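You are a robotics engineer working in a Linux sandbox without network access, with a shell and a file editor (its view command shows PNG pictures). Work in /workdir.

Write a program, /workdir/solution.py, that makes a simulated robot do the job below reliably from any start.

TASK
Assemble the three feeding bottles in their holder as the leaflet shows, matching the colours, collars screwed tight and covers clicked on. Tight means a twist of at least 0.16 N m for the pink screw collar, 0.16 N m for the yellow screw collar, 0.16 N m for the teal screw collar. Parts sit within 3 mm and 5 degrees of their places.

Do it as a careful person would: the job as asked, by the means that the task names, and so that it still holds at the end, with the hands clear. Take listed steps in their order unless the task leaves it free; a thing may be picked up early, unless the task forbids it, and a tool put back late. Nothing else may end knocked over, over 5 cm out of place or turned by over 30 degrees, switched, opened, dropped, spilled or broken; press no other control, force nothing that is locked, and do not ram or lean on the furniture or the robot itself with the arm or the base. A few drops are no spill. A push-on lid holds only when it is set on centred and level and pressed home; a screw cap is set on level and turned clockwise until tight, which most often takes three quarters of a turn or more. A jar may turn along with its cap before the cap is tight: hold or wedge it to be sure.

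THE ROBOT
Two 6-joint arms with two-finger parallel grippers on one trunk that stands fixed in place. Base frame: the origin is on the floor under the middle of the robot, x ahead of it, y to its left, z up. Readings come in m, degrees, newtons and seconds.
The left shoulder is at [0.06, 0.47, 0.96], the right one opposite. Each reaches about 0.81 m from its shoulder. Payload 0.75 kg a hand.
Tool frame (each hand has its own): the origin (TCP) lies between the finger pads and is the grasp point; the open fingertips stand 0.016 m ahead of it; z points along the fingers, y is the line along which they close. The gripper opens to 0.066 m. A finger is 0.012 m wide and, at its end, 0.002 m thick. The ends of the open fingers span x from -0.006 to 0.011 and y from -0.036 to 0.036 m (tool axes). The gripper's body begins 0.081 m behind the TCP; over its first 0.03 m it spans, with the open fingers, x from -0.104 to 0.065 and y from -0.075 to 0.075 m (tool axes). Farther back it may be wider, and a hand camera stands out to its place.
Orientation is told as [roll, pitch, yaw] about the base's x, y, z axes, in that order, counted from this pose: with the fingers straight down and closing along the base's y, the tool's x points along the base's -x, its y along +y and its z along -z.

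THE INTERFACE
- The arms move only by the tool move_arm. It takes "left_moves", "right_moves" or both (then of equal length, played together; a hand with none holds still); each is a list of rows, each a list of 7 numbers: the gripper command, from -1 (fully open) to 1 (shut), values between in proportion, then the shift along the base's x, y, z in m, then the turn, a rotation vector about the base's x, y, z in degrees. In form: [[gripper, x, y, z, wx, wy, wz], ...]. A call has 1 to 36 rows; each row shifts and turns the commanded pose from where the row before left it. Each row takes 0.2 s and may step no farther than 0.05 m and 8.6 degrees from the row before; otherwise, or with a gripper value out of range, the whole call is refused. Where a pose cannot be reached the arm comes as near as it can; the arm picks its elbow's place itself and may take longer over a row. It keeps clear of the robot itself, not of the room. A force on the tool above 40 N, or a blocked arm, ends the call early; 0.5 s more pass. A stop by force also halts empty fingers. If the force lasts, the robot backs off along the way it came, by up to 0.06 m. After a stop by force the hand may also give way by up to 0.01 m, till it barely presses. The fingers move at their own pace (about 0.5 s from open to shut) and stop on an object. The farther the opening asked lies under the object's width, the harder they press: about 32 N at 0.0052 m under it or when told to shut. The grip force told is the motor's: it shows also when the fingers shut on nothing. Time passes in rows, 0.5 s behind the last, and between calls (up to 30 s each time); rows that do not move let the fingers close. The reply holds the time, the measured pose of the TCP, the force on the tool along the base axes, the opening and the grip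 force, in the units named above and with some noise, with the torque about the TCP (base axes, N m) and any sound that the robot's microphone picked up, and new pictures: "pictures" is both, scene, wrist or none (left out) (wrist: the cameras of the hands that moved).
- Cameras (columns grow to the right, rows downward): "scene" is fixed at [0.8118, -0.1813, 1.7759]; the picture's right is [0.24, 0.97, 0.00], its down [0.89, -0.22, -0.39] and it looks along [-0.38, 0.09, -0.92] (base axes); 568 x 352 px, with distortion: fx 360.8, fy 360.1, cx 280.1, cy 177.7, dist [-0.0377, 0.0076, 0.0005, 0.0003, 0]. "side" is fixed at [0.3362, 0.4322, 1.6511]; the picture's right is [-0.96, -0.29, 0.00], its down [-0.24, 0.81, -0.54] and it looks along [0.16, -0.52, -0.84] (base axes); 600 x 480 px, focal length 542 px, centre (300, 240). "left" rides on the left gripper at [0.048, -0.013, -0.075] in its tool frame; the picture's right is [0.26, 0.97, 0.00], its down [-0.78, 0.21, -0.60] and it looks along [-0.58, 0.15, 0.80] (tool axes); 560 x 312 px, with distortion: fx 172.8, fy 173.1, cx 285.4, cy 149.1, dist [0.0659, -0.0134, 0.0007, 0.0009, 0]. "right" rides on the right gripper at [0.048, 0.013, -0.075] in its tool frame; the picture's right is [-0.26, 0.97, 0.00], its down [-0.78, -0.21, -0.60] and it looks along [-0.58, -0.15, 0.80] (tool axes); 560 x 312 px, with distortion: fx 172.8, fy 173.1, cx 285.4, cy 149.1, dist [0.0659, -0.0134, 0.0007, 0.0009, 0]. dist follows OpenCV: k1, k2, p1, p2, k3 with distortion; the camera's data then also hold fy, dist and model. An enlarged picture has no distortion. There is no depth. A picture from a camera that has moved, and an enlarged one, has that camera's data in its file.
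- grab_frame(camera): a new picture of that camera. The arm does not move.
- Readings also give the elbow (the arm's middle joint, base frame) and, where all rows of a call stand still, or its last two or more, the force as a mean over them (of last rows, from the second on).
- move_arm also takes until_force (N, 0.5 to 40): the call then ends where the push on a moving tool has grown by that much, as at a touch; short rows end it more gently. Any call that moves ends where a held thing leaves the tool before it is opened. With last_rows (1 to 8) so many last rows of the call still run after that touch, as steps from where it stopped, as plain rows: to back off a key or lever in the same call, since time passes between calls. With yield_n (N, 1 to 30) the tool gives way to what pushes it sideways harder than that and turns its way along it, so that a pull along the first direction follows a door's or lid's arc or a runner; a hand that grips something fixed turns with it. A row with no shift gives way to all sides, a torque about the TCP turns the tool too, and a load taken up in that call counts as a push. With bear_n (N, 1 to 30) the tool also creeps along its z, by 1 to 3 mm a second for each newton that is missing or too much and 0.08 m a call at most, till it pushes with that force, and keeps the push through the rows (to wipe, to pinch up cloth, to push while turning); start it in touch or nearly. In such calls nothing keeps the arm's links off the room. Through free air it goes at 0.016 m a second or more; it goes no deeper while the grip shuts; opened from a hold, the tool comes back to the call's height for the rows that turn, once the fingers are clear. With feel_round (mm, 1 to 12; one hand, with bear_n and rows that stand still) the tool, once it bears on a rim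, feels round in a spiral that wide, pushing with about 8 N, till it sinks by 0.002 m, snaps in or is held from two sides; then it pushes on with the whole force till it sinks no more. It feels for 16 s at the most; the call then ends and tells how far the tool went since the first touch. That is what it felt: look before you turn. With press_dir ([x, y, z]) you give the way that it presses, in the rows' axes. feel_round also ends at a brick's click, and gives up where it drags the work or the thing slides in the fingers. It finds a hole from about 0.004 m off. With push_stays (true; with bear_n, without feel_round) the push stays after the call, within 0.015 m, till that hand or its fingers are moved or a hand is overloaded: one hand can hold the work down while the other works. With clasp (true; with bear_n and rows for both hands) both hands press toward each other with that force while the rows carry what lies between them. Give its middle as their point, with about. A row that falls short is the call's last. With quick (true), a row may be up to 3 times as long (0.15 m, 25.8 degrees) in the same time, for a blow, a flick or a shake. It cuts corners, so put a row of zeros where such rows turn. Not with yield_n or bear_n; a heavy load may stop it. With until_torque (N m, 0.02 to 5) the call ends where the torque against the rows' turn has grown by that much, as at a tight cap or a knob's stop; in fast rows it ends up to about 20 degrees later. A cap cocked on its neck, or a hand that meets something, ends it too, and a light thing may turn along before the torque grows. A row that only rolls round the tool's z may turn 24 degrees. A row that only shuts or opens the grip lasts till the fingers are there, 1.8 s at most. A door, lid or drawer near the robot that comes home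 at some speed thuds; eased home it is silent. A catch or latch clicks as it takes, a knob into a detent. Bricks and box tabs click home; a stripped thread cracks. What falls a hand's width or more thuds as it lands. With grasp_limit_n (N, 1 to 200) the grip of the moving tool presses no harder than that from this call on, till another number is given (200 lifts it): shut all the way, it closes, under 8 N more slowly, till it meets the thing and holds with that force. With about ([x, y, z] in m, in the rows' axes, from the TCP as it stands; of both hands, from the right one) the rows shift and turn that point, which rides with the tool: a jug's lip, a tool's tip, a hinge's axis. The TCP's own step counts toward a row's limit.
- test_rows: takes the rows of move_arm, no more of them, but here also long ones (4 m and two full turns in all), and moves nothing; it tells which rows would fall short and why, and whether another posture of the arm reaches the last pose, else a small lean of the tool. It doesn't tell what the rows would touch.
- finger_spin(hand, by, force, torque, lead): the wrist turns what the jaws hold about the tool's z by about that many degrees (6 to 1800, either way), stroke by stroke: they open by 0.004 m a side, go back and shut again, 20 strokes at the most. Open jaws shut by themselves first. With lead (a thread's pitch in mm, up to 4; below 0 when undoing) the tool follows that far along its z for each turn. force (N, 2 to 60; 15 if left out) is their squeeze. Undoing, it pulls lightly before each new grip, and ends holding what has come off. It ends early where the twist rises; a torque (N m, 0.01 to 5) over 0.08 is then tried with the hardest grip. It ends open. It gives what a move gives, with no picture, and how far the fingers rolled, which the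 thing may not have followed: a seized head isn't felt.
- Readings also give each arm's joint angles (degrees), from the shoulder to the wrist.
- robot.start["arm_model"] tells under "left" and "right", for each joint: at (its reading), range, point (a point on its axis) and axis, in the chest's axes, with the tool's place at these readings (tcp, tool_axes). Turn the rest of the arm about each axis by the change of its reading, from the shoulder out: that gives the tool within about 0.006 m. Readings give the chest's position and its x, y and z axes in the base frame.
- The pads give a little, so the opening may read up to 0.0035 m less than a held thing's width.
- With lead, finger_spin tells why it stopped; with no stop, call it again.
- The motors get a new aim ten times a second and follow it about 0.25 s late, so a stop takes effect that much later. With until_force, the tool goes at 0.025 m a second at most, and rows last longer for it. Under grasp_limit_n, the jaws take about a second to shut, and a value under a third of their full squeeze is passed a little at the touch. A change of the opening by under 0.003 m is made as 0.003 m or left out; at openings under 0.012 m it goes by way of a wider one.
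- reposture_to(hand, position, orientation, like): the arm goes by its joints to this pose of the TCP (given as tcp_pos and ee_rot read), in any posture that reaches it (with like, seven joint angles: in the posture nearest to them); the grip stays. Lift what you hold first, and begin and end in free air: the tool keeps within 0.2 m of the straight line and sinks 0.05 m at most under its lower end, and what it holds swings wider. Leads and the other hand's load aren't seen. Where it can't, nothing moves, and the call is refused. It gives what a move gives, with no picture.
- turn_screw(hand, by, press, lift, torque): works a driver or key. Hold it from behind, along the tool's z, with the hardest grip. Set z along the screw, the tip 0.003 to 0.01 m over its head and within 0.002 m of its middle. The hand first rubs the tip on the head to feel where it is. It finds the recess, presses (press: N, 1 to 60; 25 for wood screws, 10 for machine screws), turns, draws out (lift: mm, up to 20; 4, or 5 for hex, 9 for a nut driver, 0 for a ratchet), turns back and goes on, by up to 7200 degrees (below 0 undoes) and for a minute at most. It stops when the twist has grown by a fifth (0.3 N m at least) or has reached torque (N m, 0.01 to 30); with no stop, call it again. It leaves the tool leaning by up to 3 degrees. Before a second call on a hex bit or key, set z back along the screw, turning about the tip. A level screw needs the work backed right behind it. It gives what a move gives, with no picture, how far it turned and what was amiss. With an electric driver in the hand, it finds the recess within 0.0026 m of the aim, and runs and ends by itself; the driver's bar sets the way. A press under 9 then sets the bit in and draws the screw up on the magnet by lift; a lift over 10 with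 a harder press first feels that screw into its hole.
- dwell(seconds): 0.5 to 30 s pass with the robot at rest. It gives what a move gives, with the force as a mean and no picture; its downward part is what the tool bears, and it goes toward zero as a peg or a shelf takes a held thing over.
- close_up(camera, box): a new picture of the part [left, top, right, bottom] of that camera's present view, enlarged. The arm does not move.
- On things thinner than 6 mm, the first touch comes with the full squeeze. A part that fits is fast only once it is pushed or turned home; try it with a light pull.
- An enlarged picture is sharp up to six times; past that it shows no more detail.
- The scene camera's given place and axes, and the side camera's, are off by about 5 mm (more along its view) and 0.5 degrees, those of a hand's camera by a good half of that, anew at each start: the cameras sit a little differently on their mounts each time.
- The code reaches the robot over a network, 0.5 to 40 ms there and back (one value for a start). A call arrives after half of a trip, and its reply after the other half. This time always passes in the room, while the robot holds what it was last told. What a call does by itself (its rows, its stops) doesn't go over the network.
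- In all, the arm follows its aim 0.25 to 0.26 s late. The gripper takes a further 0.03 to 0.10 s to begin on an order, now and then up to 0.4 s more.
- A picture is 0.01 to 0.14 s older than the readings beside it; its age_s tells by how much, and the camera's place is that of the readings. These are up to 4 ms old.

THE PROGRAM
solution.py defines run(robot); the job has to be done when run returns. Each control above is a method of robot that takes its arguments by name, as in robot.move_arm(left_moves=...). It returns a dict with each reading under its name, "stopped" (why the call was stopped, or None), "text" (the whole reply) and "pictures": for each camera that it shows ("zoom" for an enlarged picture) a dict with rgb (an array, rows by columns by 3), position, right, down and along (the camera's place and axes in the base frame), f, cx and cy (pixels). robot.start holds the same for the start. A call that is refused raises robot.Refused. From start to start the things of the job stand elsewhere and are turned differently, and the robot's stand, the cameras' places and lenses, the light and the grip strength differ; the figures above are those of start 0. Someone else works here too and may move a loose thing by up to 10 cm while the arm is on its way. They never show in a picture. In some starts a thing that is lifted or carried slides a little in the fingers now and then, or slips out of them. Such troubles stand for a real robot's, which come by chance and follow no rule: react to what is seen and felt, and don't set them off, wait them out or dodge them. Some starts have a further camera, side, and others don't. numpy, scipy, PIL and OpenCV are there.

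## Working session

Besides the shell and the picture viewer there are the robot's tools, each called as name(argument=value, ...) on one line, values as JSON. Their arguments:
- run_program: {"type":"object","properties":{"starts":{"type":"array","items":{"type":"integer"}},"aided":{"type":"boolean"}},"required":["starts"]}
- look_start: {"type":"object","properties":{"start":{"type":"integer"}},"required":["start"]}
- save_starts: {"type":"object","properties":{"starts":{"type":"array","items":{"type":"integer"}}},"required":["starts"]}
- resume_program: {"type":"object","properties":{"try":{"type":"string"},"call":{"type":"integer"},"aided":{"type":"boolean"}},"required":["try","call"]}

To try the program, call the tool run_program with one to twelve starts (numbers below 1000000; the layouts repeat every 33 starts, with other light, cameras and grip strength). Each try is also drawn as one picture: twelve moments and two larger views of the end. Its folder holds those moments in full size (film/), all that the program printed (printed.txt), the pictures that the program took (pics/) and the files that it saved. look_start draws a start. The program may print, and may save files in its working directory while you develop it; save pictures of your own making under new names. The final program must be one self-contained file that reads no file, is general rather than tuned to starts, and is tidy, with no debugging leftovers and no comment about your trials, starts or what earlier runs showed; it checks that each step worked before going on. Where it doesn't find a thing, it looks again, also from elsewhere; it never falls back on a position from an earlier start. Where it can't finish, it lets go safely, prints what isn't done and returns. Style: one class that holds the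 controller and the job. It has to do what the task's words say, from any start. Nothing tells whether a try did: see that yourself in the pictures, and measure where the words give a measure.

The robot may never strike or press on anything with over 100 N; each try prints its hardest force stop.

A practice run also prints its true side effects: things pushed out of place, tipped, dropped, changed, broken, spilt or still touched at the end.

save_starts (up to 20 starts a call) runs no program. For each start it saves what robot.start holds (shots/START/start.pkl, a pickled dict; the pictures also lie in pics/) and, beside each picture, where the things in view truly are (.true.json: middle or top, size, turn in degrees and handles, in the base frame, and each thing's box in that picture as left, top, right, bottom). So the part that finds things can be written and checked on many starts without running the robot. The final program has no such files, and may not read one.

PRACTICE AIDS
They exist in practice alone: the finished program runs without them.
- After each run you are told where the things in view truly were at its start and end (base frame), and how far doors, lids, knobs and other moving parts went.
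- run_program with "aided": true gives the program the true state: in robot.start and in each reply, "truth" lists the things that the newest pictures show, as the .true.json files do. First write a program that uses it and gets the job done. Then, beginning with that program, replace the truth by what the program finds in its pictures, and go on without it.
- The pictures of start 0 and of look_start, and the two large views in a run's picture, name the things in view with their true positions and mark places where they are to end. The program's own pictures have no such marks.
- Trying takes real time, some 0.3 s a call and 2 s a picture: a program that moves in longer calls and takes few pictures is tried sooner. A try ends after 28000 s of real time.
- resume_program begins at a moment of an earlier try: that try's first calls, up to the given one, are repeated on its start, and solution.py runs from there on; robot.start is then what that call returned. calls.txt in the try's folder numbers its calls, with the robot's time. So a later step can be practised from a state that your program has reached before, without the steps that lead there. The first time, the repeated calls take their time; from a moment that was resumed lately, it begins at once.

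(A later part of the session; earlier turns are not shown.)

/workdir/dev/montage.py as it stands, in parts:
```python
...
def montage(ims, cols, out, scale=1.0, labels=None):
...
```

```bash
cd /workdir/dev; tail -n +251 src/80_act.py; cat devjob.py; cat s3.py s2.py
```

```text
            self.add_to_stack(part, colour)
        elif not self.check_place(arm, part, colour, foot, THREAD_DEPTH * (part.kind == "collar")):
            raise RuntimeError(f"the {part.kind} of the {colour} bottle does not sit well")

    # ---- screwing and pressing

    def stroke(self, plan, foot, level):
        """Grip a collar and turn it clockwise, with its bottle pressed down and, as planned, tipped to wedge it.

        Returns how far it turned, and whether the twist then showed it to be tight.
        """
        arm, place = plan.arm, frame(UP * level) @ turn(2, plan.first)
        self.settle(arm, foot @ place @ plan.hold, MM, 2 * MM, 2)
        self.set_gap(arm, 0, grasp_limit_n=200)
        if abs(self.finger_gap(arm) / MM - GRIPS["collar"][0][2]) > 4:
            raise RuntimeError("the fingers do not meet the collar")
        grasp, q = inverse(foot @ place) @ self.tool(arm), self.joints(arm)
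        lead = dead_band(q) * [0, 1, 1, 0, 0, 0] * np.sign(bend(q, -UP))
        down, side = -(11 if plan.lean else 13) * UP, plan.way * 18 * plan.lean
        shares = np.linspace(0, 1, 5 if plan.lean else 1)

        def pose(turned, share=1.0):
            return tipped(foot, plan.way, share * plan.lean) @ place @ turn(2, -turned) @ grasp

        self.move_through(arm, [pose(0, share) for share in shares], down + np.outer(shares, side), lead=lead)
        self.note("leaning", difference(self.tool(arm), pose(0)) / np.repeat([MM, DEG], 3), self.reading[arm.name + "_ft_force"])
        self.note("truth", foot)
        sweep, turned, twists = plan.first - plan.last, 0.0, [0.0, 0.0]
        while turned < sweep and min(twists[-2:]) < TIGHT_TWIST:
            step = (5 if twists[-1] < TIGHT_TWIST / 2 else 2.5) * DEG if plan.lean else sweep
            angles = np.linspace(turned, min(turned + step, sweep), int(step / (7 * DEG)) + 2)[1:]
            self.move_through(arm, [pose(angle) for angle in angles], down + side, blind=True, lead=lead)
            twists.append(self.reading[arm.name + "_moment"] @ tipped(foot, plan.way, plan.lean)[:3, 2])
            turned = angles[-1]
        self.note("stroke", plan.lean / DEG, turned / DEG, difference(self.tool(arm), pose(turned)) / np.repeat([MM, DEG], 3), self.reading[arm.name + "_ft_force"], np.round(twists[2:], 2))
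        self.note("truth", foot)
        if plan.lean:
            self.move_through(arm, [pose(turned, share) for share in shares[::-1]], down / 2, blind=True, lead=lead)
        self.relax(arm)
        self.set_gap(arm, opening(GRIPS["collar"][0][2] * MM, STROKE_MARGIN))
        self.note("truth", foot)
        return turned, min(twists[-2:]) >= TIGHT_TWIST

    def screw(self, colour):
        """Run a collar down its thread, then wedge the bottle and turn on until the twist is high enough."""
        collar, foot, tight = self.stacks[colour][-1], self.ring_pose(colour), False
        width, seat = GRIPS["collar"][0][2] * MM, SEATS["collar"][0] * MM
        for lean in (0, *WEDGE_TILTS):
            plan, turned = self.plan_strokes(colour, lean), 0.0
            arm, goal = plan.arm, collar.turned + 110 * DEG if lean else THREAD_TURN - 25 * DEG
            self.note("strokes", arm.name, plan.first / DEG, plan.last / DEG, plan.cost, plan.way, np.degrees(np.arccos(-plan.hold[2, 2])))

            def pose(angle):
                return foot @ frame(UP * collar.level) @ turn(2, plan.first - angle) @ plan.hold

            arm.gap = opening(width, LEAVING_MARGIN)
            self.travel(arm, self.hover_posture(arm, pose(0), 0.04))
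            foot = self.sight_stack(self.hand_view(arm, apply(collar.T, collar.shape.skin), 0.02), colour, foot)
            self.settle(arm, self.tool(arm, self.hover_posture(arm, pose(0), 0.025)), 1.5 * MM, 5 * MM, 2)
            while collar.turned < goal and not tight:
                self.move_line(arm, pose(turned), 0.008)
                self.move_through(arm, [pose(angle) for angle in np.linspace(turned, 0, int(turned / (8 * DEG)) + 2)[1:]])
                foot = self.sight_stack(self.hand_view(arm, apply(collar.T, collar.shape.skin), 0.02), colour, foot)
                turned, tight = self.stroke(plan, foot, collar.level)
                collar.turned += turned
                collar.level = seat + THREAD_DEPTH * max(1 - collar.turned / THREAD_TURN, 0)
            self.let_go(arm, width)
            if tight:
                break
        else:
            raise RuntimeError(f"the {colour} collar does not get tight")
        self.unsure.add(colour)
        collar.fast = self.check_place(arm, self.stacks[colour].pop(), colour, foot, 0, 0.65)
        if not collar.fast:
            raise RuntimeError(f"the {colour} collar is not down on its bottle")

    def hover_over_stack(self, kind, colour):
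        """Bring the arm that can best work there over the place of a part in a stack. Returns the arm."""
        holds = grasps(kind)
        holds = holds[holds.suits & (holds.slant > 17 * DEG) & (holds.slant < 62 * DEG)]
        options = []
        for arm in self.arms:
            cost, poses = self.rate(arm, self.seat_pose(kind, colour), holds, LEAVING_MARGIN, self.bodies(), (0, 0.05))
            best = np.unravel_index(np.argmin(cost + holds.slant), cost.shape)
            options.append((cost[best] + holds.slant[best[1]], arm, poses[best]))
        cost, arm, pose = min(options, key=lambda option: option[0])
        if not np.isfinite(cost):
            raise RuntimeError(f"no hand gets to the {colour} bottle")
        arm.gap = opening(holds.width[0], LEAVING_MARGIN)
        self.travel(arm, self.hover_posture(arm, pose, 0.05))
        return arm

    def press(self, colour):
        """Press a cover down with the shut fingertips until it clicks."""
        cover, foot = self.stacks[colour][-1], self.ring_pose(colour)
        arm = self.hover_over_stack("cover", colour)
        attitude, top = self.tool(arm)[:3, :3], UP * (cover.level + cover.shape.height)

        def pose(above):
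            return frame(apply(foot, top) + UP * above, attitude) @ frame([-0.005, 0, -0.016])

        self.lift(arm, max(pose(0.015)[2, 3] - self.tool(arm)[2, 3], 0))
        arm.gap = 0.002
        self.move_line(arm, pose(0.012))
        foot = self.sight_stack(self.hand_view(arm, apply(cover.T, cover.shape.skin), 0.02), colour, foot)
        self.settle(arm, pose(0.008), 1.5 * MM)
        self.move_line(arm, pose(0), 0.004)
        drift, self.clicked = np.zeros(6), False
        for force in range(6, 60, 5):
            self.move_through(arm, [displaced(pose(0), -drift)], -force * UP, blind=True)
            drift += difference(self.tool(arm), pose(0)) * [0.7, 0.7, 0, 0.7, 0.7, 0]
            self.note("press", force, difference(self.tool(arm), pose(0)) / np.repeat([MM, DEG], 3), self.reading[arm.name + "_ft_force"], self.clicked)
            missed = self.tool(arm)[2, 3] < pose(-0.009)[2, 3]
            if self.clicked or missed or norm(self.reading[arm.name + "_ft_force"]) > 34:
                break
        self.relax(arm)
        self.lift(arm, 0.03)
        cover.fast = self.clicked
        if not cover.fast:
            self.loose.append(self.stacks[colour].pop())
            self.unsure.add(colour)
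            raise RuntimeError(f"the {colour} cover does not click")

    # ---- the job

    def undone(self, kind):
        """The colours of the bottles for which that step is still to be done."""
        index = STEPS.index(kind)
        return [colour for colour, stack in self.stacks.items() if len(stack) <= index or not stack[index].fast]

    def advance(self, kind):
        """Do the next thing for a step: fasten a part that is in its place, or fetch one."""
        for colour in self.undone(kind):
            if len(self.stacks[colour]) > STEPS.index(kind):
                return self.screw(colour) if kind == "collar" else self.press(colour)
        parts = [part for part in self.loose if part.kind == kind]
        leftward = sum(apply(inverse(self.board), part.T[:3, 3])[1] for part in parts) > 0
        for detours in (False, True):
            for colour in self.undone(kind)[::-1 if leftward else 1]:
                plans = [(self.plan_pick(part, colour, detours), part) for part in parts if part.colour in (None, colour)]
                plans = [(plan, part) for plan, part in plans if plan and (detours or plan.cost < 4.5)]
                if plans:
                    plan, part = min(plans, key=lambda option: option[0].cost)
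                    plan = self.pick(part, colour, plan)
                    return self.seat(plan.arm, colour) if plan.direct else self.set_aside(plan.arm, colour)
        raise RuntimeError(f"no {kind} is to be seen within reach")

    def free_hands(self):
        """After a mishap: stop pressing, set down what a hand still holds, and draw back."""
        for arm in self.arms:
            self.relax(arm)
            if self.holds(arm):
                self.lift_clear(arm)
                self.set_aside(arm, arm.held.colour or self.undone(arm.held.kind)[0])
            elif self.tool(arm)[2, 3] < self.board[2, 3] + 0.18:
                arm.held = None
                self.set_gap(arm, min(self.finger_gap(arm) + 2 * LEAVING_MARGIN, FULL_GAP))
                self.lift(arm, 0.05)
            arm.held = None

    def take_stock(self, kind, closely=False):
        """Find the parts for a step. Look on the stacks where one may be, and with the hands' cameras if any is missing."""
        def missing(own):
            found = [part for part in self.loose if (part.kind, part.colour) == (kind, own)]
            count = self.still_wanted().count((kind, own)) - len(found)
            if count < 0:
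                weakest = min(found, key=lambda part: part.quality)
                self.loose = [part for part in self.loose if part is not weakest]
            return count > 0

        self.survey(closely)
        owns = {colour: None if kind in ("tube", "teat") else colour for colour in self.undone(kind)}
        for colour, own in owns.items():
            if len(self.stacks[colour]) == STEPS.index(kind) and (colour in self.unsure or closely and missing(own)):
                part = Record(kind=kind, colour=own, shape=SHAPES[kind, own], fast=kind not in ("collar", "cover"),
                              turned=0.0)
                count = len(self.loose)
                self.check_place(self.hover_over_stack(kind, colour), part, colour, self.ring_pose(colour),
                                 THREAD_DEPTH * (kind == "collar"), 0.68)
                if len(self.loose) == count:
                    self.unsure.discard(colour)
        if any([missing(own) for own in owns.values()]) and not closely:
            self.take_stock(kind, True)

    def next_step(self):
        return next((kind for kind in STEPS if self.undone(kind)), None)

    def assemble(self):
        """Do the leaflet's steps in order, each for all three bottles, going on after mishaps."""
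        record, idle, surveyed = 0, 0, None
        while kind := self.next_step():
            try:
                if surveyed != kind:
                    self.free_hands()
                    self.take_stock(kind, closely=idle > 3)
                    surveyed = kind
                if self.undone(kind):
                    self.advance(kind)
            except self.MISHAPS as mishap:
                print(f"Trying again: {mishap}")
                self.note("mishap", mishap)
                surveyed = None
            done = sum(part.fast for part in self.placed())
            record, idle = max(record, done), 0 if done > record else idle + 1
            self.note("mark", f"{kind} {len(self.undone(kind))}")
            if idle > 12:
                raise RuntimeError(f"the {kind}s do not get into their places")

    def prepare(self):
        for arm in self.arms:
            self.park(arm)
        self.find_board()
        for arm in self.arms:
            self.calibrate(arm)
        self.note("mark", "calibrated")

    def withdraw(self):
        """Set down whatever is still held and take both hands away."""
        for _ in range(3):
            try:
                if any(arm.held for arm in self.arms) or self.placed() and self.next_step():
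                    self.free_hands()
                for arm in self.arms:
                    self.park(arm)
                return
            except self.MISHAPS as mishap:
                print(f"While drawing back: {mishap}")

    def run(self):
        try:
            self.prepare()
            self.assemble()
        except self.MISHAPS as mishap:
            print(f"Giving up: {mishap}")
        self.withdraw()
        for kind in STEPS:
            for colour in self.undone(kind):
                print(f"Not done: the step '{kind}' of the {colour} bottle.")
        if not self.next_step():
            print("All three bottles are assembled.")


def run(robot):
    BottleJob(robot).run()
import os
os.environ.setdefault('OMP_NUM_THREADS','1'); os.environ.setdefault('OPENBLAS_NUM_THREADS','1')
import pickle, time, traceback, glob, shutil
from job import *
cv2.setNumThreads(1)
np.set_printoptions(precision=3,suppress=True,linewidth=200)
class TimeUp(Exception): pass
class Proxy:
    cap=1e9
    def __init__(s,robot): s.r=robot; s.start=robot.start; s.n=0; s.Refused=robot.Refused; s.truth=robot.start.get('truth'); s.log=open('calls.log','w',buffering=1)
    def __getattr__(s,name):
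        f=getattr(s.r,name)
        def call(**k):
            s.n+=1; r=f(**k)
            if r.get('time_s',0)>s.cap: raise TimeUp()
            if r.get('truth'): s.truth=r['truth']
            if 'time_s' in r and 'left_tcp_pos' in r:
                h='left' if 'left_moves' in k or k.get('hand')=='left' else 'right'
                rows=np.array(k.get(h+'_moves',[[0]*7]))
                print(s.n,name,h[0],len(rows),'g%.2f'%rows[-1,0],(rows.sum(0)[1:]*[1e3,1e3,1e3,1,1,1]).round(1),{a:b for a,b in k.items() if 'moves' not in a},'t',r['time_s'],(np.array(r[h+'_tcp_pos'])*1e3).round(1),r[h+'_ee_rot'],'F',np.round(r[h+'_ft_force'],1),'M',np.round(r[h+'_moment'],2),'gap %.1f'%(r[h+'_finger_gap']*1e3),'%.1f'%r[h+'_gripper_force'],r['stopped'] or '',extra(r['text']),file=s.log)
            return r
        return call
def extra(text):
    return ' | '.join(l for l in text.split('\n') if l.strip() and not l.startswith(('left_','right_','time_s','chest')))
def overlay(view,bodies):
    im=np.ascontiguousarray(np.clip(view.rgb[:,:,::-1],0,255).astype(np.uint8))
    for shape,T in bodies:
        E=shape_edges(shape,apply(inverse(T),view.T[:3,3]),.002)
        E=unblocked(E,T,apply(inverse(T),view.T[:3,3]),[b for b in bodies if b[0] is not shape])
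        for uv in np.clip(project(view,apply(T,E[:,:3])),-2000,4000): cv2.circle(im,tuple(np.int32(uv*16).tolist()),12,(0,0,255),-1,cv2.LINE_AA,4)
    return im
def name_of(shape): return next(k for k,v in SHAPES.items() if v is shape)
def fmt(w):
    if isinstance(w,np.ndarray): return str(w.round(3 if np.abs(w).max()<1 else 1))
    if isinstance(w,float): return '%.3f'%w
    return str(w)
class Pk(pickle.Pickler):
    def persistent_id(s,o):
        if isinstance(o,Record) and hasattr(o,'stencils'): return name_of(o)
class Upk(pickle.Unpickler):
    def persistent_load(s,k): return SHAPES[k]
def load(path): return Upk(open(path,'rb')).load()
class Dev(BottleJob):
    def __init__(s,robot,resume=None):
        s.out=open('log.txt','w',buffering=1); os.makedirs('v',exist_ok=True); os.makedirs('ck',exist_ok=True); s.t0=time.time()
        p=Proxy(robot)
        if resume:
            s.__dict__.update(load(resume)); s.robot=p; s.MISHAPS=(RuntimeError,ValueError,robot.Refused); s.unsure=getattr(s,'unsure',set()); s.reading=dict(s.reading,**robot.start); [setattr(x,'level',getattr(x,'level',SEATS[x.kind][0]*MM)) for st in s.stacks.values() for x in st]; p.n=int(os.path.basename(resume).split('_')[0])
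        else: super().__init__(p)
    def true_offset(s):
        return np.zeros(3)
    def note(s,*w):
        head='%4d %5.0f '%(s.robot.n,s.reading['time_s'])
        if w[0]=='survey': return s.note_survey(w[1])
        if w[0]=='mishap': w=['MISHAP',str(w[1])[:150],'@',' '.join('%s:%d'%(f.name,f.lineno) for f in traceback.extract_tb(w[1].__traceback__)[1:])]
        if w[0]=='truth':
            if s.robot.truth:
                s.robot.grab_frame(camera='scene'); c=min(COLOURS,key=lambda c:norm(s.ring_pose(c)[:3,3]-w[1][:3,3]))
                t=[t for t in s.robot.truth if (c in t['name'] and t['centre'][2]>.8) or 'holder' in t['name']]; y={x['name'][-6:]:x['yaw'] for x in t}
                w=['  T',' | '.join('%s %s y%.0f t%s'%(t['name'][-6:],t['centre'][2],t['yaw'],t['tilt']) for t in t),'REL %.0f'%((y.get('collar',0)-y.get('bottle',0))%360)]
            else: return
        if w[0]=='mark':
            s.mark=w[2] if len(w)>2 else None
            with open('ck/%d_%s.pkl'%(s.robot.n,w[1].replace(' ','_')),'wb') as f: Pk(f).dump({k:v for k,v in s.__dict__.items() if k not in('robot','out','t0','MISHAPS')})
            print(head,'=====',w[1],'real %.0f cpu %.0f'%(time.time()-s.t0,time.process_time()),file=s.out); return
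        if len(w)>2 and isinstance(w[2],Record) and hasattr(w[2],'rgb'):
            view,bodies,prior=w[2:5]; base='v/%04d_%s_%s'%(s.robot.n,w[0],w[1])
            cv2.imwrite(base+'.jpg',overlay(view,bodies))
            pic=dict(view.picture); pic['rgb']=cv2.imencode('.png',pic['rgb'])[1]
            arm=min(s.arms,key=lambda a:norm(s.tool(a)[:3,3]-view.tool[:3,3]))
            with open(base+'.pkl','wb') as f: Pk(f).dump(dict(picture=pic,T=view.T,tool=view.tool,gain=arm.gain,arm=arm.name,squash=getattr(arm.held,'squash',1),gap=s.finger_gap(arm),bodies=bodies,prior=prior,board=s.board,all=s.bodies(),truth=s.robot.truth))
            shape,T=bodies[0]; a=frame(shape.anchor if w[0]!='stack' else UP*.1*(name_of(shape)[0]!='ring'))
            d=difference(respun(T,prior)@a,prior@a)/np.repeat([MM,DEG],3); more=''
            if w[0]=='inspect':
                G=inverse(view.tool)@T; more='in hand %s axis %s'%((apply(G,UP*GRIPS[w[1]][0][0]*MM)*1e3).round(1),G[:3,2].round(3))
            else: more='at %s tilt %.1f'%((apply(inverse(s.board)@T,shape.anchor*(w[0]=='locate'))*1e3).round(1),np.degrees(np.arccos(T[2,2])))
            print(head,w[0],w[1],'d',d.round(1),*['%.2f'%x for x in w[5:]],more,file=s.out); return
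        print(head,*map(fmt,w),file=s.out)
    def note_survey(s,views):
        for k,v in enumerate(views): cv2.imwrite('v/%04d_survey%d.jpg'%(s.robot.n,k),overlay(v,[(p.shape,p.T) for p in s.loose]))
        if len(s.loose)<len(s.still_wanted()) or len(s.loose)==15:
          with open('v/%04d_survey.pkl'%s.robot.n,'wb') as f: Pk(f).dump(dict(views=[Record(**dict(vars(v),rgb=cv2.imencode('.png',v.rgb.clip(0,255).astype(np.uint8))[1],code=None,seen=cv2.imencode('.png',(v.seen*255).astype(np.uint8))[1])) for v in views],board=s.board,leaflet=s.leaflet,wanted=s.still_wanted(),truth=s.robot.start.get('truth')))
        s.note('surveyed',len(s.loose),'of',len(s.still_wanted()),' '.join('%s%s:t%.0f/q%.2f'%((p.colour or '')[:1],p.kind[:3],np.degrees(np.arccos(p.T[2,2])),p.quality) for p in s.loose))
def main(robot,f,resume=None,cls=Dev,cap=1e9):
    Proxy.cap=cap
    j=cls(robot,resume)
    try: f(j)
    except TimeUp: pass
    except Exception: traceback.print_exc(file=j.out); print(traceback.format_exc()[-300:])
    j.note('end real %.0f cpu %.0f'%(time.time()-j.t0,time.process_time()))
from s2 import *
from montage import montage
BAND=np.vstack([circle(r*MM,h*MM,24) for r,h in ((25,66.5),(25,72),(25,76),(25,80),(24,85.5))])
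def band_match(view, shape, poses):
    points = BAND @ np.swapaxes(poses[:, :3, :3], 1, 2) + poses[:, None, :3, 3]
    outward = unit(BAND * [1, 1, 0]) @ np.swapaxes(poses[:, :3, :3], 1, 2)
    facing = (outward * unit(view.T[:3, 3] - points)).sum(-1) > 0.2
    pixels = project(view, points)
    seen = facing * in_view(view, pixels) * sample(view.seen, pixels)
    colour = sample(paint_map(view, shape.paint.max()), pixels) * seen
    inside = np.abs(BAND[:, 2] - 0.076) < 0.006
    hit = colour[:, inside].sum(1) - 1.5 * colour[:, ~inside].sum(1)
    return hit / np.maximum(facing[:, inside].sum(1), 6), hit / np.maximum(seen[:, inside].sum(1), 6), seen[:, inside].sum(1)
if __name__=='__main__':
  for pat in sys.argv[1:]:
    out=[]
    for f in sorted(glob.glob('../runs/02[12]_*/v/*_%s_bottle.pkl'%pat)):
        d,v=load_view(f); shape,T=d['bodies'][0]
        a,b,n=band_match(v,shape,T[None]); out.append((b[0],f[17:20]+'/'+f[23:27],a[0],n[0]))
    out.sort(); print(pat,len(out),np.percentile([o[0] for o in out],[10,25,50,90]).round(2)); print(' '.join('%s:%.2f/%.2f(%d)'%(o[1],o[0],o[2],o[3]) for o in out[:32]))
from devjob import *
import sys,collections
def load_view(path):
    d=load(path); pic=d['picture']; pic['rgb']=cv2.imdecode(pic['rgb'],1); v=make_view(pic,d['gain'],d['T']); v.doubt=.3; v.tool=d['tool']; v.picture=pic
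    return d,v
if __name__=='__main__':
  res=collections.defaultdict(list)
  for run in sorted(glob.glob('../runs/021_*')):
    L=open(run+'/log.txt').read().split('\n'); first=[]
    for i,l in enumerate(L):
        if 'seat cost' in l and len(L)>i+2 and ' stack ' in L[i+2]: first.append(L[i+2].split())
    for w in first:
        d,v=load_view(run+'/v/%04d_stack_%s.pkl'%(int(w[0]),w[3])); di=load(glob.glob(run+'/v/%04d_inspect_*.pkl'%int(w[0]))[0])
        shape,T=d['bodies'][-1]; kind=name_of(shape)[0]
        others=di['bodies']+[b for b in d['all'] if b[0] is not shape or norm(b[1][:3,3]-T[:3,3])>.02]
        others=di['bodies']+d['bodies'][:-1]+[b for b in d['all'] if norm((b[1][:3,3]-T[:3,3])[:2])>.03]
        fit=align([v],stack_edges([(shape,0)],others),T,shape.anchor,[.001]*2+[.002]+[.02]*3,search_widths([v],T[:3,3],1.5),.25*MM)
        hs,hT=di['bodies'][0]; hide(v,apply(hT,hs.skin)); a,sh=likeness([v],shape,T)
        if kind not in('ring',): res[kind].append('%s/%s:%.2f,%.2f'%(run[-3:],w[0],fit.support,sh[0]))
  for k,v in res.items(): print(k,' '.join(v))
```

```bash
cd /workdir/runs; for r in 022_start113 022_start110 022_start115; do echo "== $r"; grep -E "MISHAP|=====|surveyed" $r/log.txt | cut -c1-190 | head -42; done
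```

```text
== 022_start113
  33    66  ===== calibrated real 94 cpu 8
  48    76  surveyed 15 of 15 pcov:t1/q0.91 tcov:t0/q0.88 ycov:t0/q0.78 ycol:t1/q0.77 pcol:t24/q0.73 tcol:t0/q0.73 pbot:t91/q0.46 tub:t78/q0.75 tub:t78/q0.71 tub:t1/q0.67 tbot:t0/q0.40 ybot:
  57   103  MISHAP stopped in row 4 (left hand): the held thing left the tool; the commanded pose is now the measured one @ advance:1908 pick:1677 lift_clear:1685 lift:1056 move_line:1020 mo
  57   103  ===== bottle 3 real 176 cpu 23
  65   115  MISHAP stopped in row 9 (left hand): the force on the tool passed its limit at 40 N (the readings are from after the stop); the commanded pose is now the mea @ free_hands:1918 se
  65   115  ===== bottle 3 real 224 cpu 24
  71   124  MISHAP stopped in row 8 (left hand): the force on the tool passed its limit at 41 N (the readings are from after the stop); the commanded pose is now the mea @ free_hands:1918 se
  71   124  ===== bottle 3 real 257 cpu 25
  98   146  surveyed 14 of 15 pcov:t0/q0.91 tcov:t0/q0.88 ycov:t0/q0.79 pbot:t87/q0.51 pcol:t24/q0.76 ycol:t0/q0.75 tcol:t0/q0.73 tub:t79/q0.76 tub:t79/q0.71 tub:t0/q0.68 tbot:t0/q0.40 ybot:
 109   179  MISHAP stopped in row 7 (right hand): the held thing left the tool; the commanded pose is now the measured one @ advance:1909 seat:1731 travel:1068 go_clear:1094 move_joints:1014
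 109   179  ===== bottle 3 real 381 cpu 43
 177   220  surveyed 14 of 15 pcov:t0/q0.88 tcov:t0/q0.84 ycov:t1/q0.81 tbot:t89/q0.55 pbot:t88/q0.51 tcol:t0/q0.78 pcol:t24/q0.75 tub:t79/q0.78 ycol:t0/q0.72 tub:t79/q0.73 tub:t0/q0.52 ybot
 203   280  MISHAP the bottle of the teal bottle does not sit well @ advance:1909 seat:1767
 203   280  ===== bottle 3 real 722 cpu 184
 271   321  surveyed 15 of 15 pcov:t0/q0.88 tcov:t0/q0.82 ycov:t0/q0.81 pbot:t88/q0.52 pcol:t24/q0.73 tub:t79/q0.76 ycol:t0/q0.72 tub:t79/q0.72 tcol:t0/q0.67 tub:t0/q0.57 ybot:t0/q0.31 tbot:
 275   360  MISHAP a bottle is not where it was seen @ advance:1908 pick:1656 locate:1531
 275   360  ===== bottle 3 real 998 cpu 337
 343   400  surveyed 15 of 15 pcov:t0/q0.87 tcov:t0/q0.82 ycov:t0/q0.80 pbot:t88/q0.52 pcol:t24/q0.74 tub:t80/q0.78 ycol:t0/q0.72 tub:t79/q0.72 tcol:t0/q0.67 tub:t0/q0.57 tea:t0/q0.48 ybot:t
 356   452  MISHAP a bottle is not in the fingers @ advance:1908 pick:1678 inspect:1545
 356   452  ===== bottle 3 real 1286 cpu 485
 424   493  surveyed 15 of 15 pcov:t0/q0.88 tcov:t0/q0.83 ycov:t1/q0.81 pbot:t87/q0.52 tcol:t0/q0.76 pcol:t24/q0.75 ycol:t0/q0.72 tub:t79/q0.75 tub:t79/q0.72 tbot:t91/q0.32 tub:t0/q0.51 ybot
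 428   533  MISHAP a bottle is not where it was seen @ advance:1908 pick:1656 locate:1531
 428   533  ===== bottle 3 real 1575 cpu 635
 496   574  surveyed 15 of 15 pcov:t0/q0.87 tcov:t0/q0.82 ycov:t0/q0.78 pbot:t88/q0.51 tcol:t0/q0.76 pcol:t24/q0.75 ycol:t0/q0.73 tub:t79/q0.76 tub:t79/q0.74 tbot:t91/q0.33 tub:t0/q0.57 ybot
 504   622  MISHAP a bottle is not where it was seen @ advance:1908 pick:1656 locate:1531
 504   622  ===== bottle 3 real 1890 cpu 790
== 022_start110
  33    65  ===== calibrated real 93 cpu 8
  48    75  surveyed 15 of 15 pcov:t0/q0.87 tcov:t1/q0.84 ycov:t0/q0.84 tcol:t0/q0.71 pbot:t0/q0.47 pcol:t1/q0.69 tub:t0/q0.68 ycol:t1/q0.64 tbot:t0/q0.41 ybot:t0/q0.38 tub:t70/q0.60 tea:t0/
  74   120  ===== bottle 2 real 223 cpu 26
  98   147  ===== bottle 1 real 275 cpu 27
 120   170  ===== bottle 0 real 324 cpu 29
 136   179  surveyed 12 of 12 pcov:t0/q0.86 ycov:t0/q0.85 tcov:t1/q0.83 tcol:t0/q0.71 pcol:t1/q0.67 tub:t88/q0.68 ycol:t1/q0.62 tub:t0/q0.65 tub:t70/q0.60 tea:t6/q0.61 tea:t0/q0.58 tea:t1/q0
 156   214  ===== tube 2 real 418 cpu 38
 177   240  ===== tube 1 real 469 cpu 39
 197   267  ===== tube 0 real 531 cpu 40
 213   277  surveyed 9 of 9 pcov:t0/q0.85 ycov:t0/q0.84 tcov:t0/q0.83 tcol:t0/q0.71 pcol:t0/q0.67 ycol:t1/q0.61 tea:t0/q0.58 tea:t8/q0.57 tea:t1/q0.50
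 265   340  ===== teat 2 real 756 cpu 49
 291   371  ===== teat 1 real 864 cpu 50
 318   403  ===== teat 0 real 961 cpu 52
 359   448  ===== teat 0 real 1124 cpu 54
 367   458  MISHAP stopped in row 4 (left hand): the held thing left the tool; the commanded pose is now the measured one @ advance:1908 pick:1677 lift_clear:1685 lift:1056 move_line:1020 mo
 367   458  ===== teat 1 real 1158 cpu 54
 383   469  surveyed 6 of 7 pcov:t0/q0.85 tcov:t0/q0.84 ycov:t0/q0.84 tcol:t0/q0.71 pcol:t1/q0.69 ycol:t1/q0.62
 443   506  surveyed 6 of 7 pcov:t0/q0.83 ycov:t0/q0.78 tcov:t1/q0.63 tcol:t0/q0.68 ycol:t1/q0.66 pcol:t1/q0.62
 446   549  ===== teat 0 real 1363 cpu 103
 472   582  ===== teat 0 real 1481 cpu 105
 481   600  MISHAP stopped in row 4 (left hand): the held thing left the tool; the commanded pose is now the measured one @ advance:1908 pick:1677 lift_clear:1685 lift:1056 move_line:1020 mo
 481   600  ===== teat 1 real 1535 cpu 105
== 022_start115
  33    65  ===== calibrated real 91 cpu 8
  52    74  surveyed 15 of 15 pcov:t1/q0.89 tcov:t1/q0.83 ycov:t0/q0.83 tub:t79/q0.84 tub:t79/q0.81 tub:t79/q0.76 pbot:t0/q0.54 pcol:t0/q0.60 tcol:t1/q0.57 ycol:t0/q0.54 tea:t1/q0.56 tbot:t0
  60   112  MISHAP a bottle does not keep still @ advance:1908 pick:1664
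  60   112  ===== bottle 3 real 186 cpu 24
  81   120  surveyed 15 of 15 pcov:t0/q0.89 ycov:t0/q0.83 tcov:t0/q0.82 tub:t80/q0.83 tub:t79/q0.81 tub:t79/q0.80 pbot:t0/q0.51 pcol:t0/q0.62 tcol:t1/q0.57 ycol:t0/q0.54 tbot:t0/q0.38 ybot:t
 108   166  ===== bottle 2 real 306 cpu 43
 133   202  ===== bottle 1 real 375 cpu 45
 154   225  ===== bottle 0 real 432 cpu 47
 175   234  surveyed 12 of 12 pcov:t1/q0.88 tcov:t0/q0.82 ycov:t0/q0.81 tub:t79/q0.84 tub:t80/q0.84 tub:t79/q0.79 pcol:t0/q0.63 tcol:t1/q0.56 ycol:t0/q0.55 tea:t0/q0.55 tea:t1/q0.49 tea:t1/q
 197   270  ===== tube 2 real 531 cpu 56
 215   299  ===== tube 2 real 600 cpu 64
 236   328  ===== tube 1 real 663 cpu 65
 260   362  ===== tube 0 real 726 cpu 68
 281   372  surveyed 9 of 9 pcov:t0/q0.88 ycov:t1/q0.82 tcov:t0/q0.80 pcol:t1/q0.62 tcol:t1/q0.58 ycol:t0/q0.55 tea:t3/q0.55 tea:t1/q0.51 tea:t7/q0.39
 283   383  MISHAP a teat is not where it was seen @ advance:1908 pick:1656 locate:1531
 283   383  ===== teat 3 real 763 cpu 73
 305   393  surveyed 9 of 9 pcov:t0/q0.88 ycov:t1/q0.82 tcov:t0/q0.79 pcol:t0/q0.62 tcol:t1/q0.58 ycol:t0/q0.56 tea:t1/q0.51 tea:t8/q0.49 tea:t1/q0.39
 307   405  MISHAP a teat is not where it was seen @ advance:1908 pick:1656 locate:1531
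 307   405  ===== teat 3 real 810 cpu 80
 328   414  surveyed 9 of 9 pcov:t0/q0.88 ycov:t1/q0.82 tcov:t0/q0.79 pcol:t0/q0.63 tcol:t1/q0.58 ycol:t0/q0.55 tea:t4/q0.54 tea:t0/q0.53 tea:t0/q0.37
 371   470  ===== teat 2 real 1012 cpu 89
 399   502  ===== teat 1 real 1117 cpu 91
 424   530  ===== teat 0 real 1204 cpu 93
 452   565  ===== teat 0 real 1304 cpu 95
 485   606  ===== teat 0 real 1443 cpu 96
```

```bash
cd /workdir/runs; sed -n '/ 5[3-9] /,/MISHAP/p' 022_start115/log.txt | grep -E "^ +(5[2-9]|60) " | cut -c1-170; grep -E "^ +(28[1-3]|30[5-7]|329|33[0-2]) " 022_start115/log.txt | cut -c1-170; ls 022_start115/v | grep -E "locate" | head -8; ls 022_start115/v | grep locate_teat | head -4
```

```text
  52    74  surveyed 15 of 15 pcov:t1/q0.89 tcov:t1/q0.83 ycov:t0/q0.83 tub:t79/q0.84 tub:t79/q0.81 tub:t79/q0.76 pbot:t0/q0.54 pcol:t0/q0.60 tcol:t1/q0.57 ycol:t0/q0.54 
  52    74  plan left 0.327 True 50.000 35.000
  54    92  locate bottle d [-3.3  2.7  0.8 -1.2  0.1 -0. ] 0.55 0.85 at [-15.6 329.4  54.6] tilt 1.0
  54    92  plan left 0.344 True 50.000 35.000
  56    99  locate bottle d [ 2.3 -3.9 -2.1  1.6 -0.6  0. ] 0.48 0.81 at [-13.3 325.5  52.5] tilt 0.9
  56    99  plan left 0.344 True 50.000 35.000
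  58   105  locate bottle d [-2.3  3.7  2.1 -1.5  0.6 -0. ] 0.50 0.84 at [-15.6 329.1  54.6] tilt 0.9
  58   105  plan left 0.343 True 50.000 35.000
  60   112  locate bottle d [ 2.3 -3.9 -1.5  1.5 -0.6  0. ] 0.49 0.80 at [-13.3 325.3  53.1] tilt 0.8
  60   112  MISHAP a bottle does not keep still @ advance:1908 pick:1664
 281   372  surveyed 9 of 9 pcov:t0/q0.88 ycov:t1/q0.82 tcov:t0/q0.80 pcol:t1/q0.62 tcol:t1/q0.58 ycol:t0/q0.55 tea:t3/q0.55 tea:t1/q0.51 tea:t7/q0.39
 281   372  plan right 0.255 True 30.200 40.000
 283   383  locate teat d [ 1.1 -4.6 -2.2  1.9  0.1 -0. ] 0.08 0.66 at [ 129.5 -352.    13.4] tilt 1.2
 283   383  MISHAP a teat is not where it was seen @ advance:1908 pick:1656 locate:1531
 283   383  ===== teat 3 real 763 cpu 73
 305   393  surveyed 9 of 9 pcov:t0/q0.88 ycov:t1/q0.82 tcov:t0/q0.79 pcol:t0/q0.62 tcol:t1/q0.58 ycol:t0/q0.56 tea:t1/q0.51 tea:t8/q0.49 tea:t1/q0.39
 305   393  plan right 0.284 True 30.200 40.000
 307   405  locate teat d [ 1.4 -5.5 -1.6  0.1  4.3 -0.5] 0.09 0.56 at [ 128.9 -352.1   14.7] tilt 7.2
 307   405  MISHAP a teat is not where it was seen @ advance:1908 pick:1656 locate:1531
 307   405  ===== teat 3 real 810 cpu 80
 330   426  locate teat d [ 1.7 -3.6 -2.6  2.   0.1 -0. ] 0.03 0.77 at [ 130.1 -351.    13.1] tilt 1.7
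 330   426  plan right 0.266 True 30.200 40.000
 332   428  locate teat d [-1.9 -2.9  1.3  0.2 -0.1  0. ] 0.06 0.94 at [ 128.2 -353.9   14.4] tilt 1.4
0054_locate_bottle.jpg
0054_locate_bottle.pkl
0056_locate_bottle.jpg
0056_locate_bottle.pkl
0058_locate_bottle.jpg
0058_locate_bottle.pkl
0060_locate_bottle.jpg
0060_locate_bottle.pkl
0283_locate_teat.jpg
0283_locate_teat.pkl
0307_locate_teat.jpg
0307_locate_teat.pkl
```

```bash
cd /workdir/dev; cat montage.py; cat s1.py | head -30
```

```text
import sys, cv2, numpy as np
def montage(ims, cols, out, scale=1.0, labels=None):
    ims=[cv2.imread(i) if isinstance(i,str) else i for i in ims]
    ims=[cv2.resize(i,None,fx=scale,fy=scale,interpolation=cv2.INTER_CUBIC if scale>1 else cv2.INTER_AREA) for i in ims]
    h=max(i.shape[0] for i in ims); w=max(i.shape[1] for i in ims)
    rows=(len(ims)+cols-1)//cols
    M=np.zeros((rows*h,cols*w,3),np.uint8)
    for k,i in enumerate(ims):
        r,c=divmod(k,cols); M[r*h:r*h+i.shape[0],c*w:c*w+i.shape[1]]=i
        if labels: cv2.putText(M,str(labels[k]),(c*w+3,r*h+14),0,0.5,(0,255,255),1)
    cv2.imwrite(out,M)
from devjob import *
from u3 import outline, report, trueB
from montage import montage
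import sys
def load_survey(path):
    d=load(path)
    for v in d['views']:
        v.rgb=cv2.imdecode(v.rgb,1).astype(np.float32); v.seen=cv2.imdecode(v.seen,0).astype(np.float32)/255; v.code=tint_code(v.rgb)
    return d
def crop(view,finds,place,half=45,scale=4):
    c=project(view,place).astype(int); im=outline(view,finds,scale)
    return im[max(0,(c[1]-half)*scale):(c[1]+half)*scale,max(0,(c[0]-half)*scale):(c[0]+half)*scale]
if __name__=='__main__':
    d=load_survey('../runs/021_start105/v/0049_survey.pkl'); B=d['board']; V=d['views']; shape=SHAPES['tube',None]
    place=apply(B,np.array([.103,.147,.018]))
    ims=[]
    for p in (place,apply(B,np.array([.103,.147,.076]))):
      for s,T in search(V,'tube',shape,p,.018,B):
        f=sharpen(V,shape,T,rest_spread(T)); print('%.0f'%s,np.degrees(np.arccos(T[2,2])).round(),apply(inverse(B)@f.T,shape.anchor).round(3),'%.2f %.2f %.0f'%(f.share,f.support,f.score))
    for v in V:
        print([apply(inverse(B),b).round(3)[:2] for b in blobs(v,shape.main_paint,B[2,3]+.018,7)])
    T=frame(apply(B,np.array([.103,.147,0])))
    f=sharpen(V,shape,T,rest_spread(T)); print(f.share,f.support,f.score,apply(inverse(B),f.T[:3,3]))
    montage([crop(v,[f],apply(T,shape.middle),60,3) for v in V],2,'v/m1.png')
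```

```bash
cd /workdir/dev; python -c "
from montage import *
b='../runs/022_start115/v/'
montage([b+x+'.jpg' for x in ('0054_locate_bottle','0056_locate_bottle','0283_locate_teat','0332_locate_teat')],2,'v/m1.png',0.9)"; cat ../runs/022_start115/log.txt | grep sighting | cut -c1-120
```

```text
   6    14  sighting left 362 0.576 [ -6.1  -2.5 -14.9   0.4  -1.7  -0.9]
   8    17  sighting left 360 0.567 [-0.363  0.641  0.461 -0.178 -0.097 -0.073]
  10    21  sighting left 383 0.645 [ 2.5  2.4 -0.4  0.1 -0.1  0.1]
  12    26  sighting left 398 0.640 [-0.3  0.2 -1.1 -0.1 -0.1 -0. ]
  14    28  sighting left 356 0.591 [ 0.94  -0.096 -0.468  0.002 -0.152  0.078]
  16    30  sighting left 379 0.567 [ 0.871  0.212  0.106 -0.09   0.034  0.003]
  18    34  sighting left 401 0.608 [-0.1  0.   1.2 -0.  -0.  -0. ]
  21    45  sighting right 420 0.617 [ -5.8   4.1 -14.1   2.8   0.8   1.3]
  23    48  sighting right 413 0.657 [ 2.6 -2.1 -0.7  0.3 -0.3  0.2]
  25    52  sighting right 415 0.695 [-0.8 -2.4 -1.3  0.2 -0.3  0.1]
  27    57  sighting right 407 0.660 [ 0.3  1.7 -0.2 -0.1 -0.2  0. ]
  29    59  sighting right 386 0.641 [ 0.366  0.487  0.643 -0.064 -0.012 -0.003]
  31    61  sighting right 399 0.594 [-0.746  0.355 -0.176 -0.064 -0.036 -0.132]
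  33    65  sighting right 442 0.672 [-0.017  0.223  0.085 -0.03  -0.005  0.082]
```

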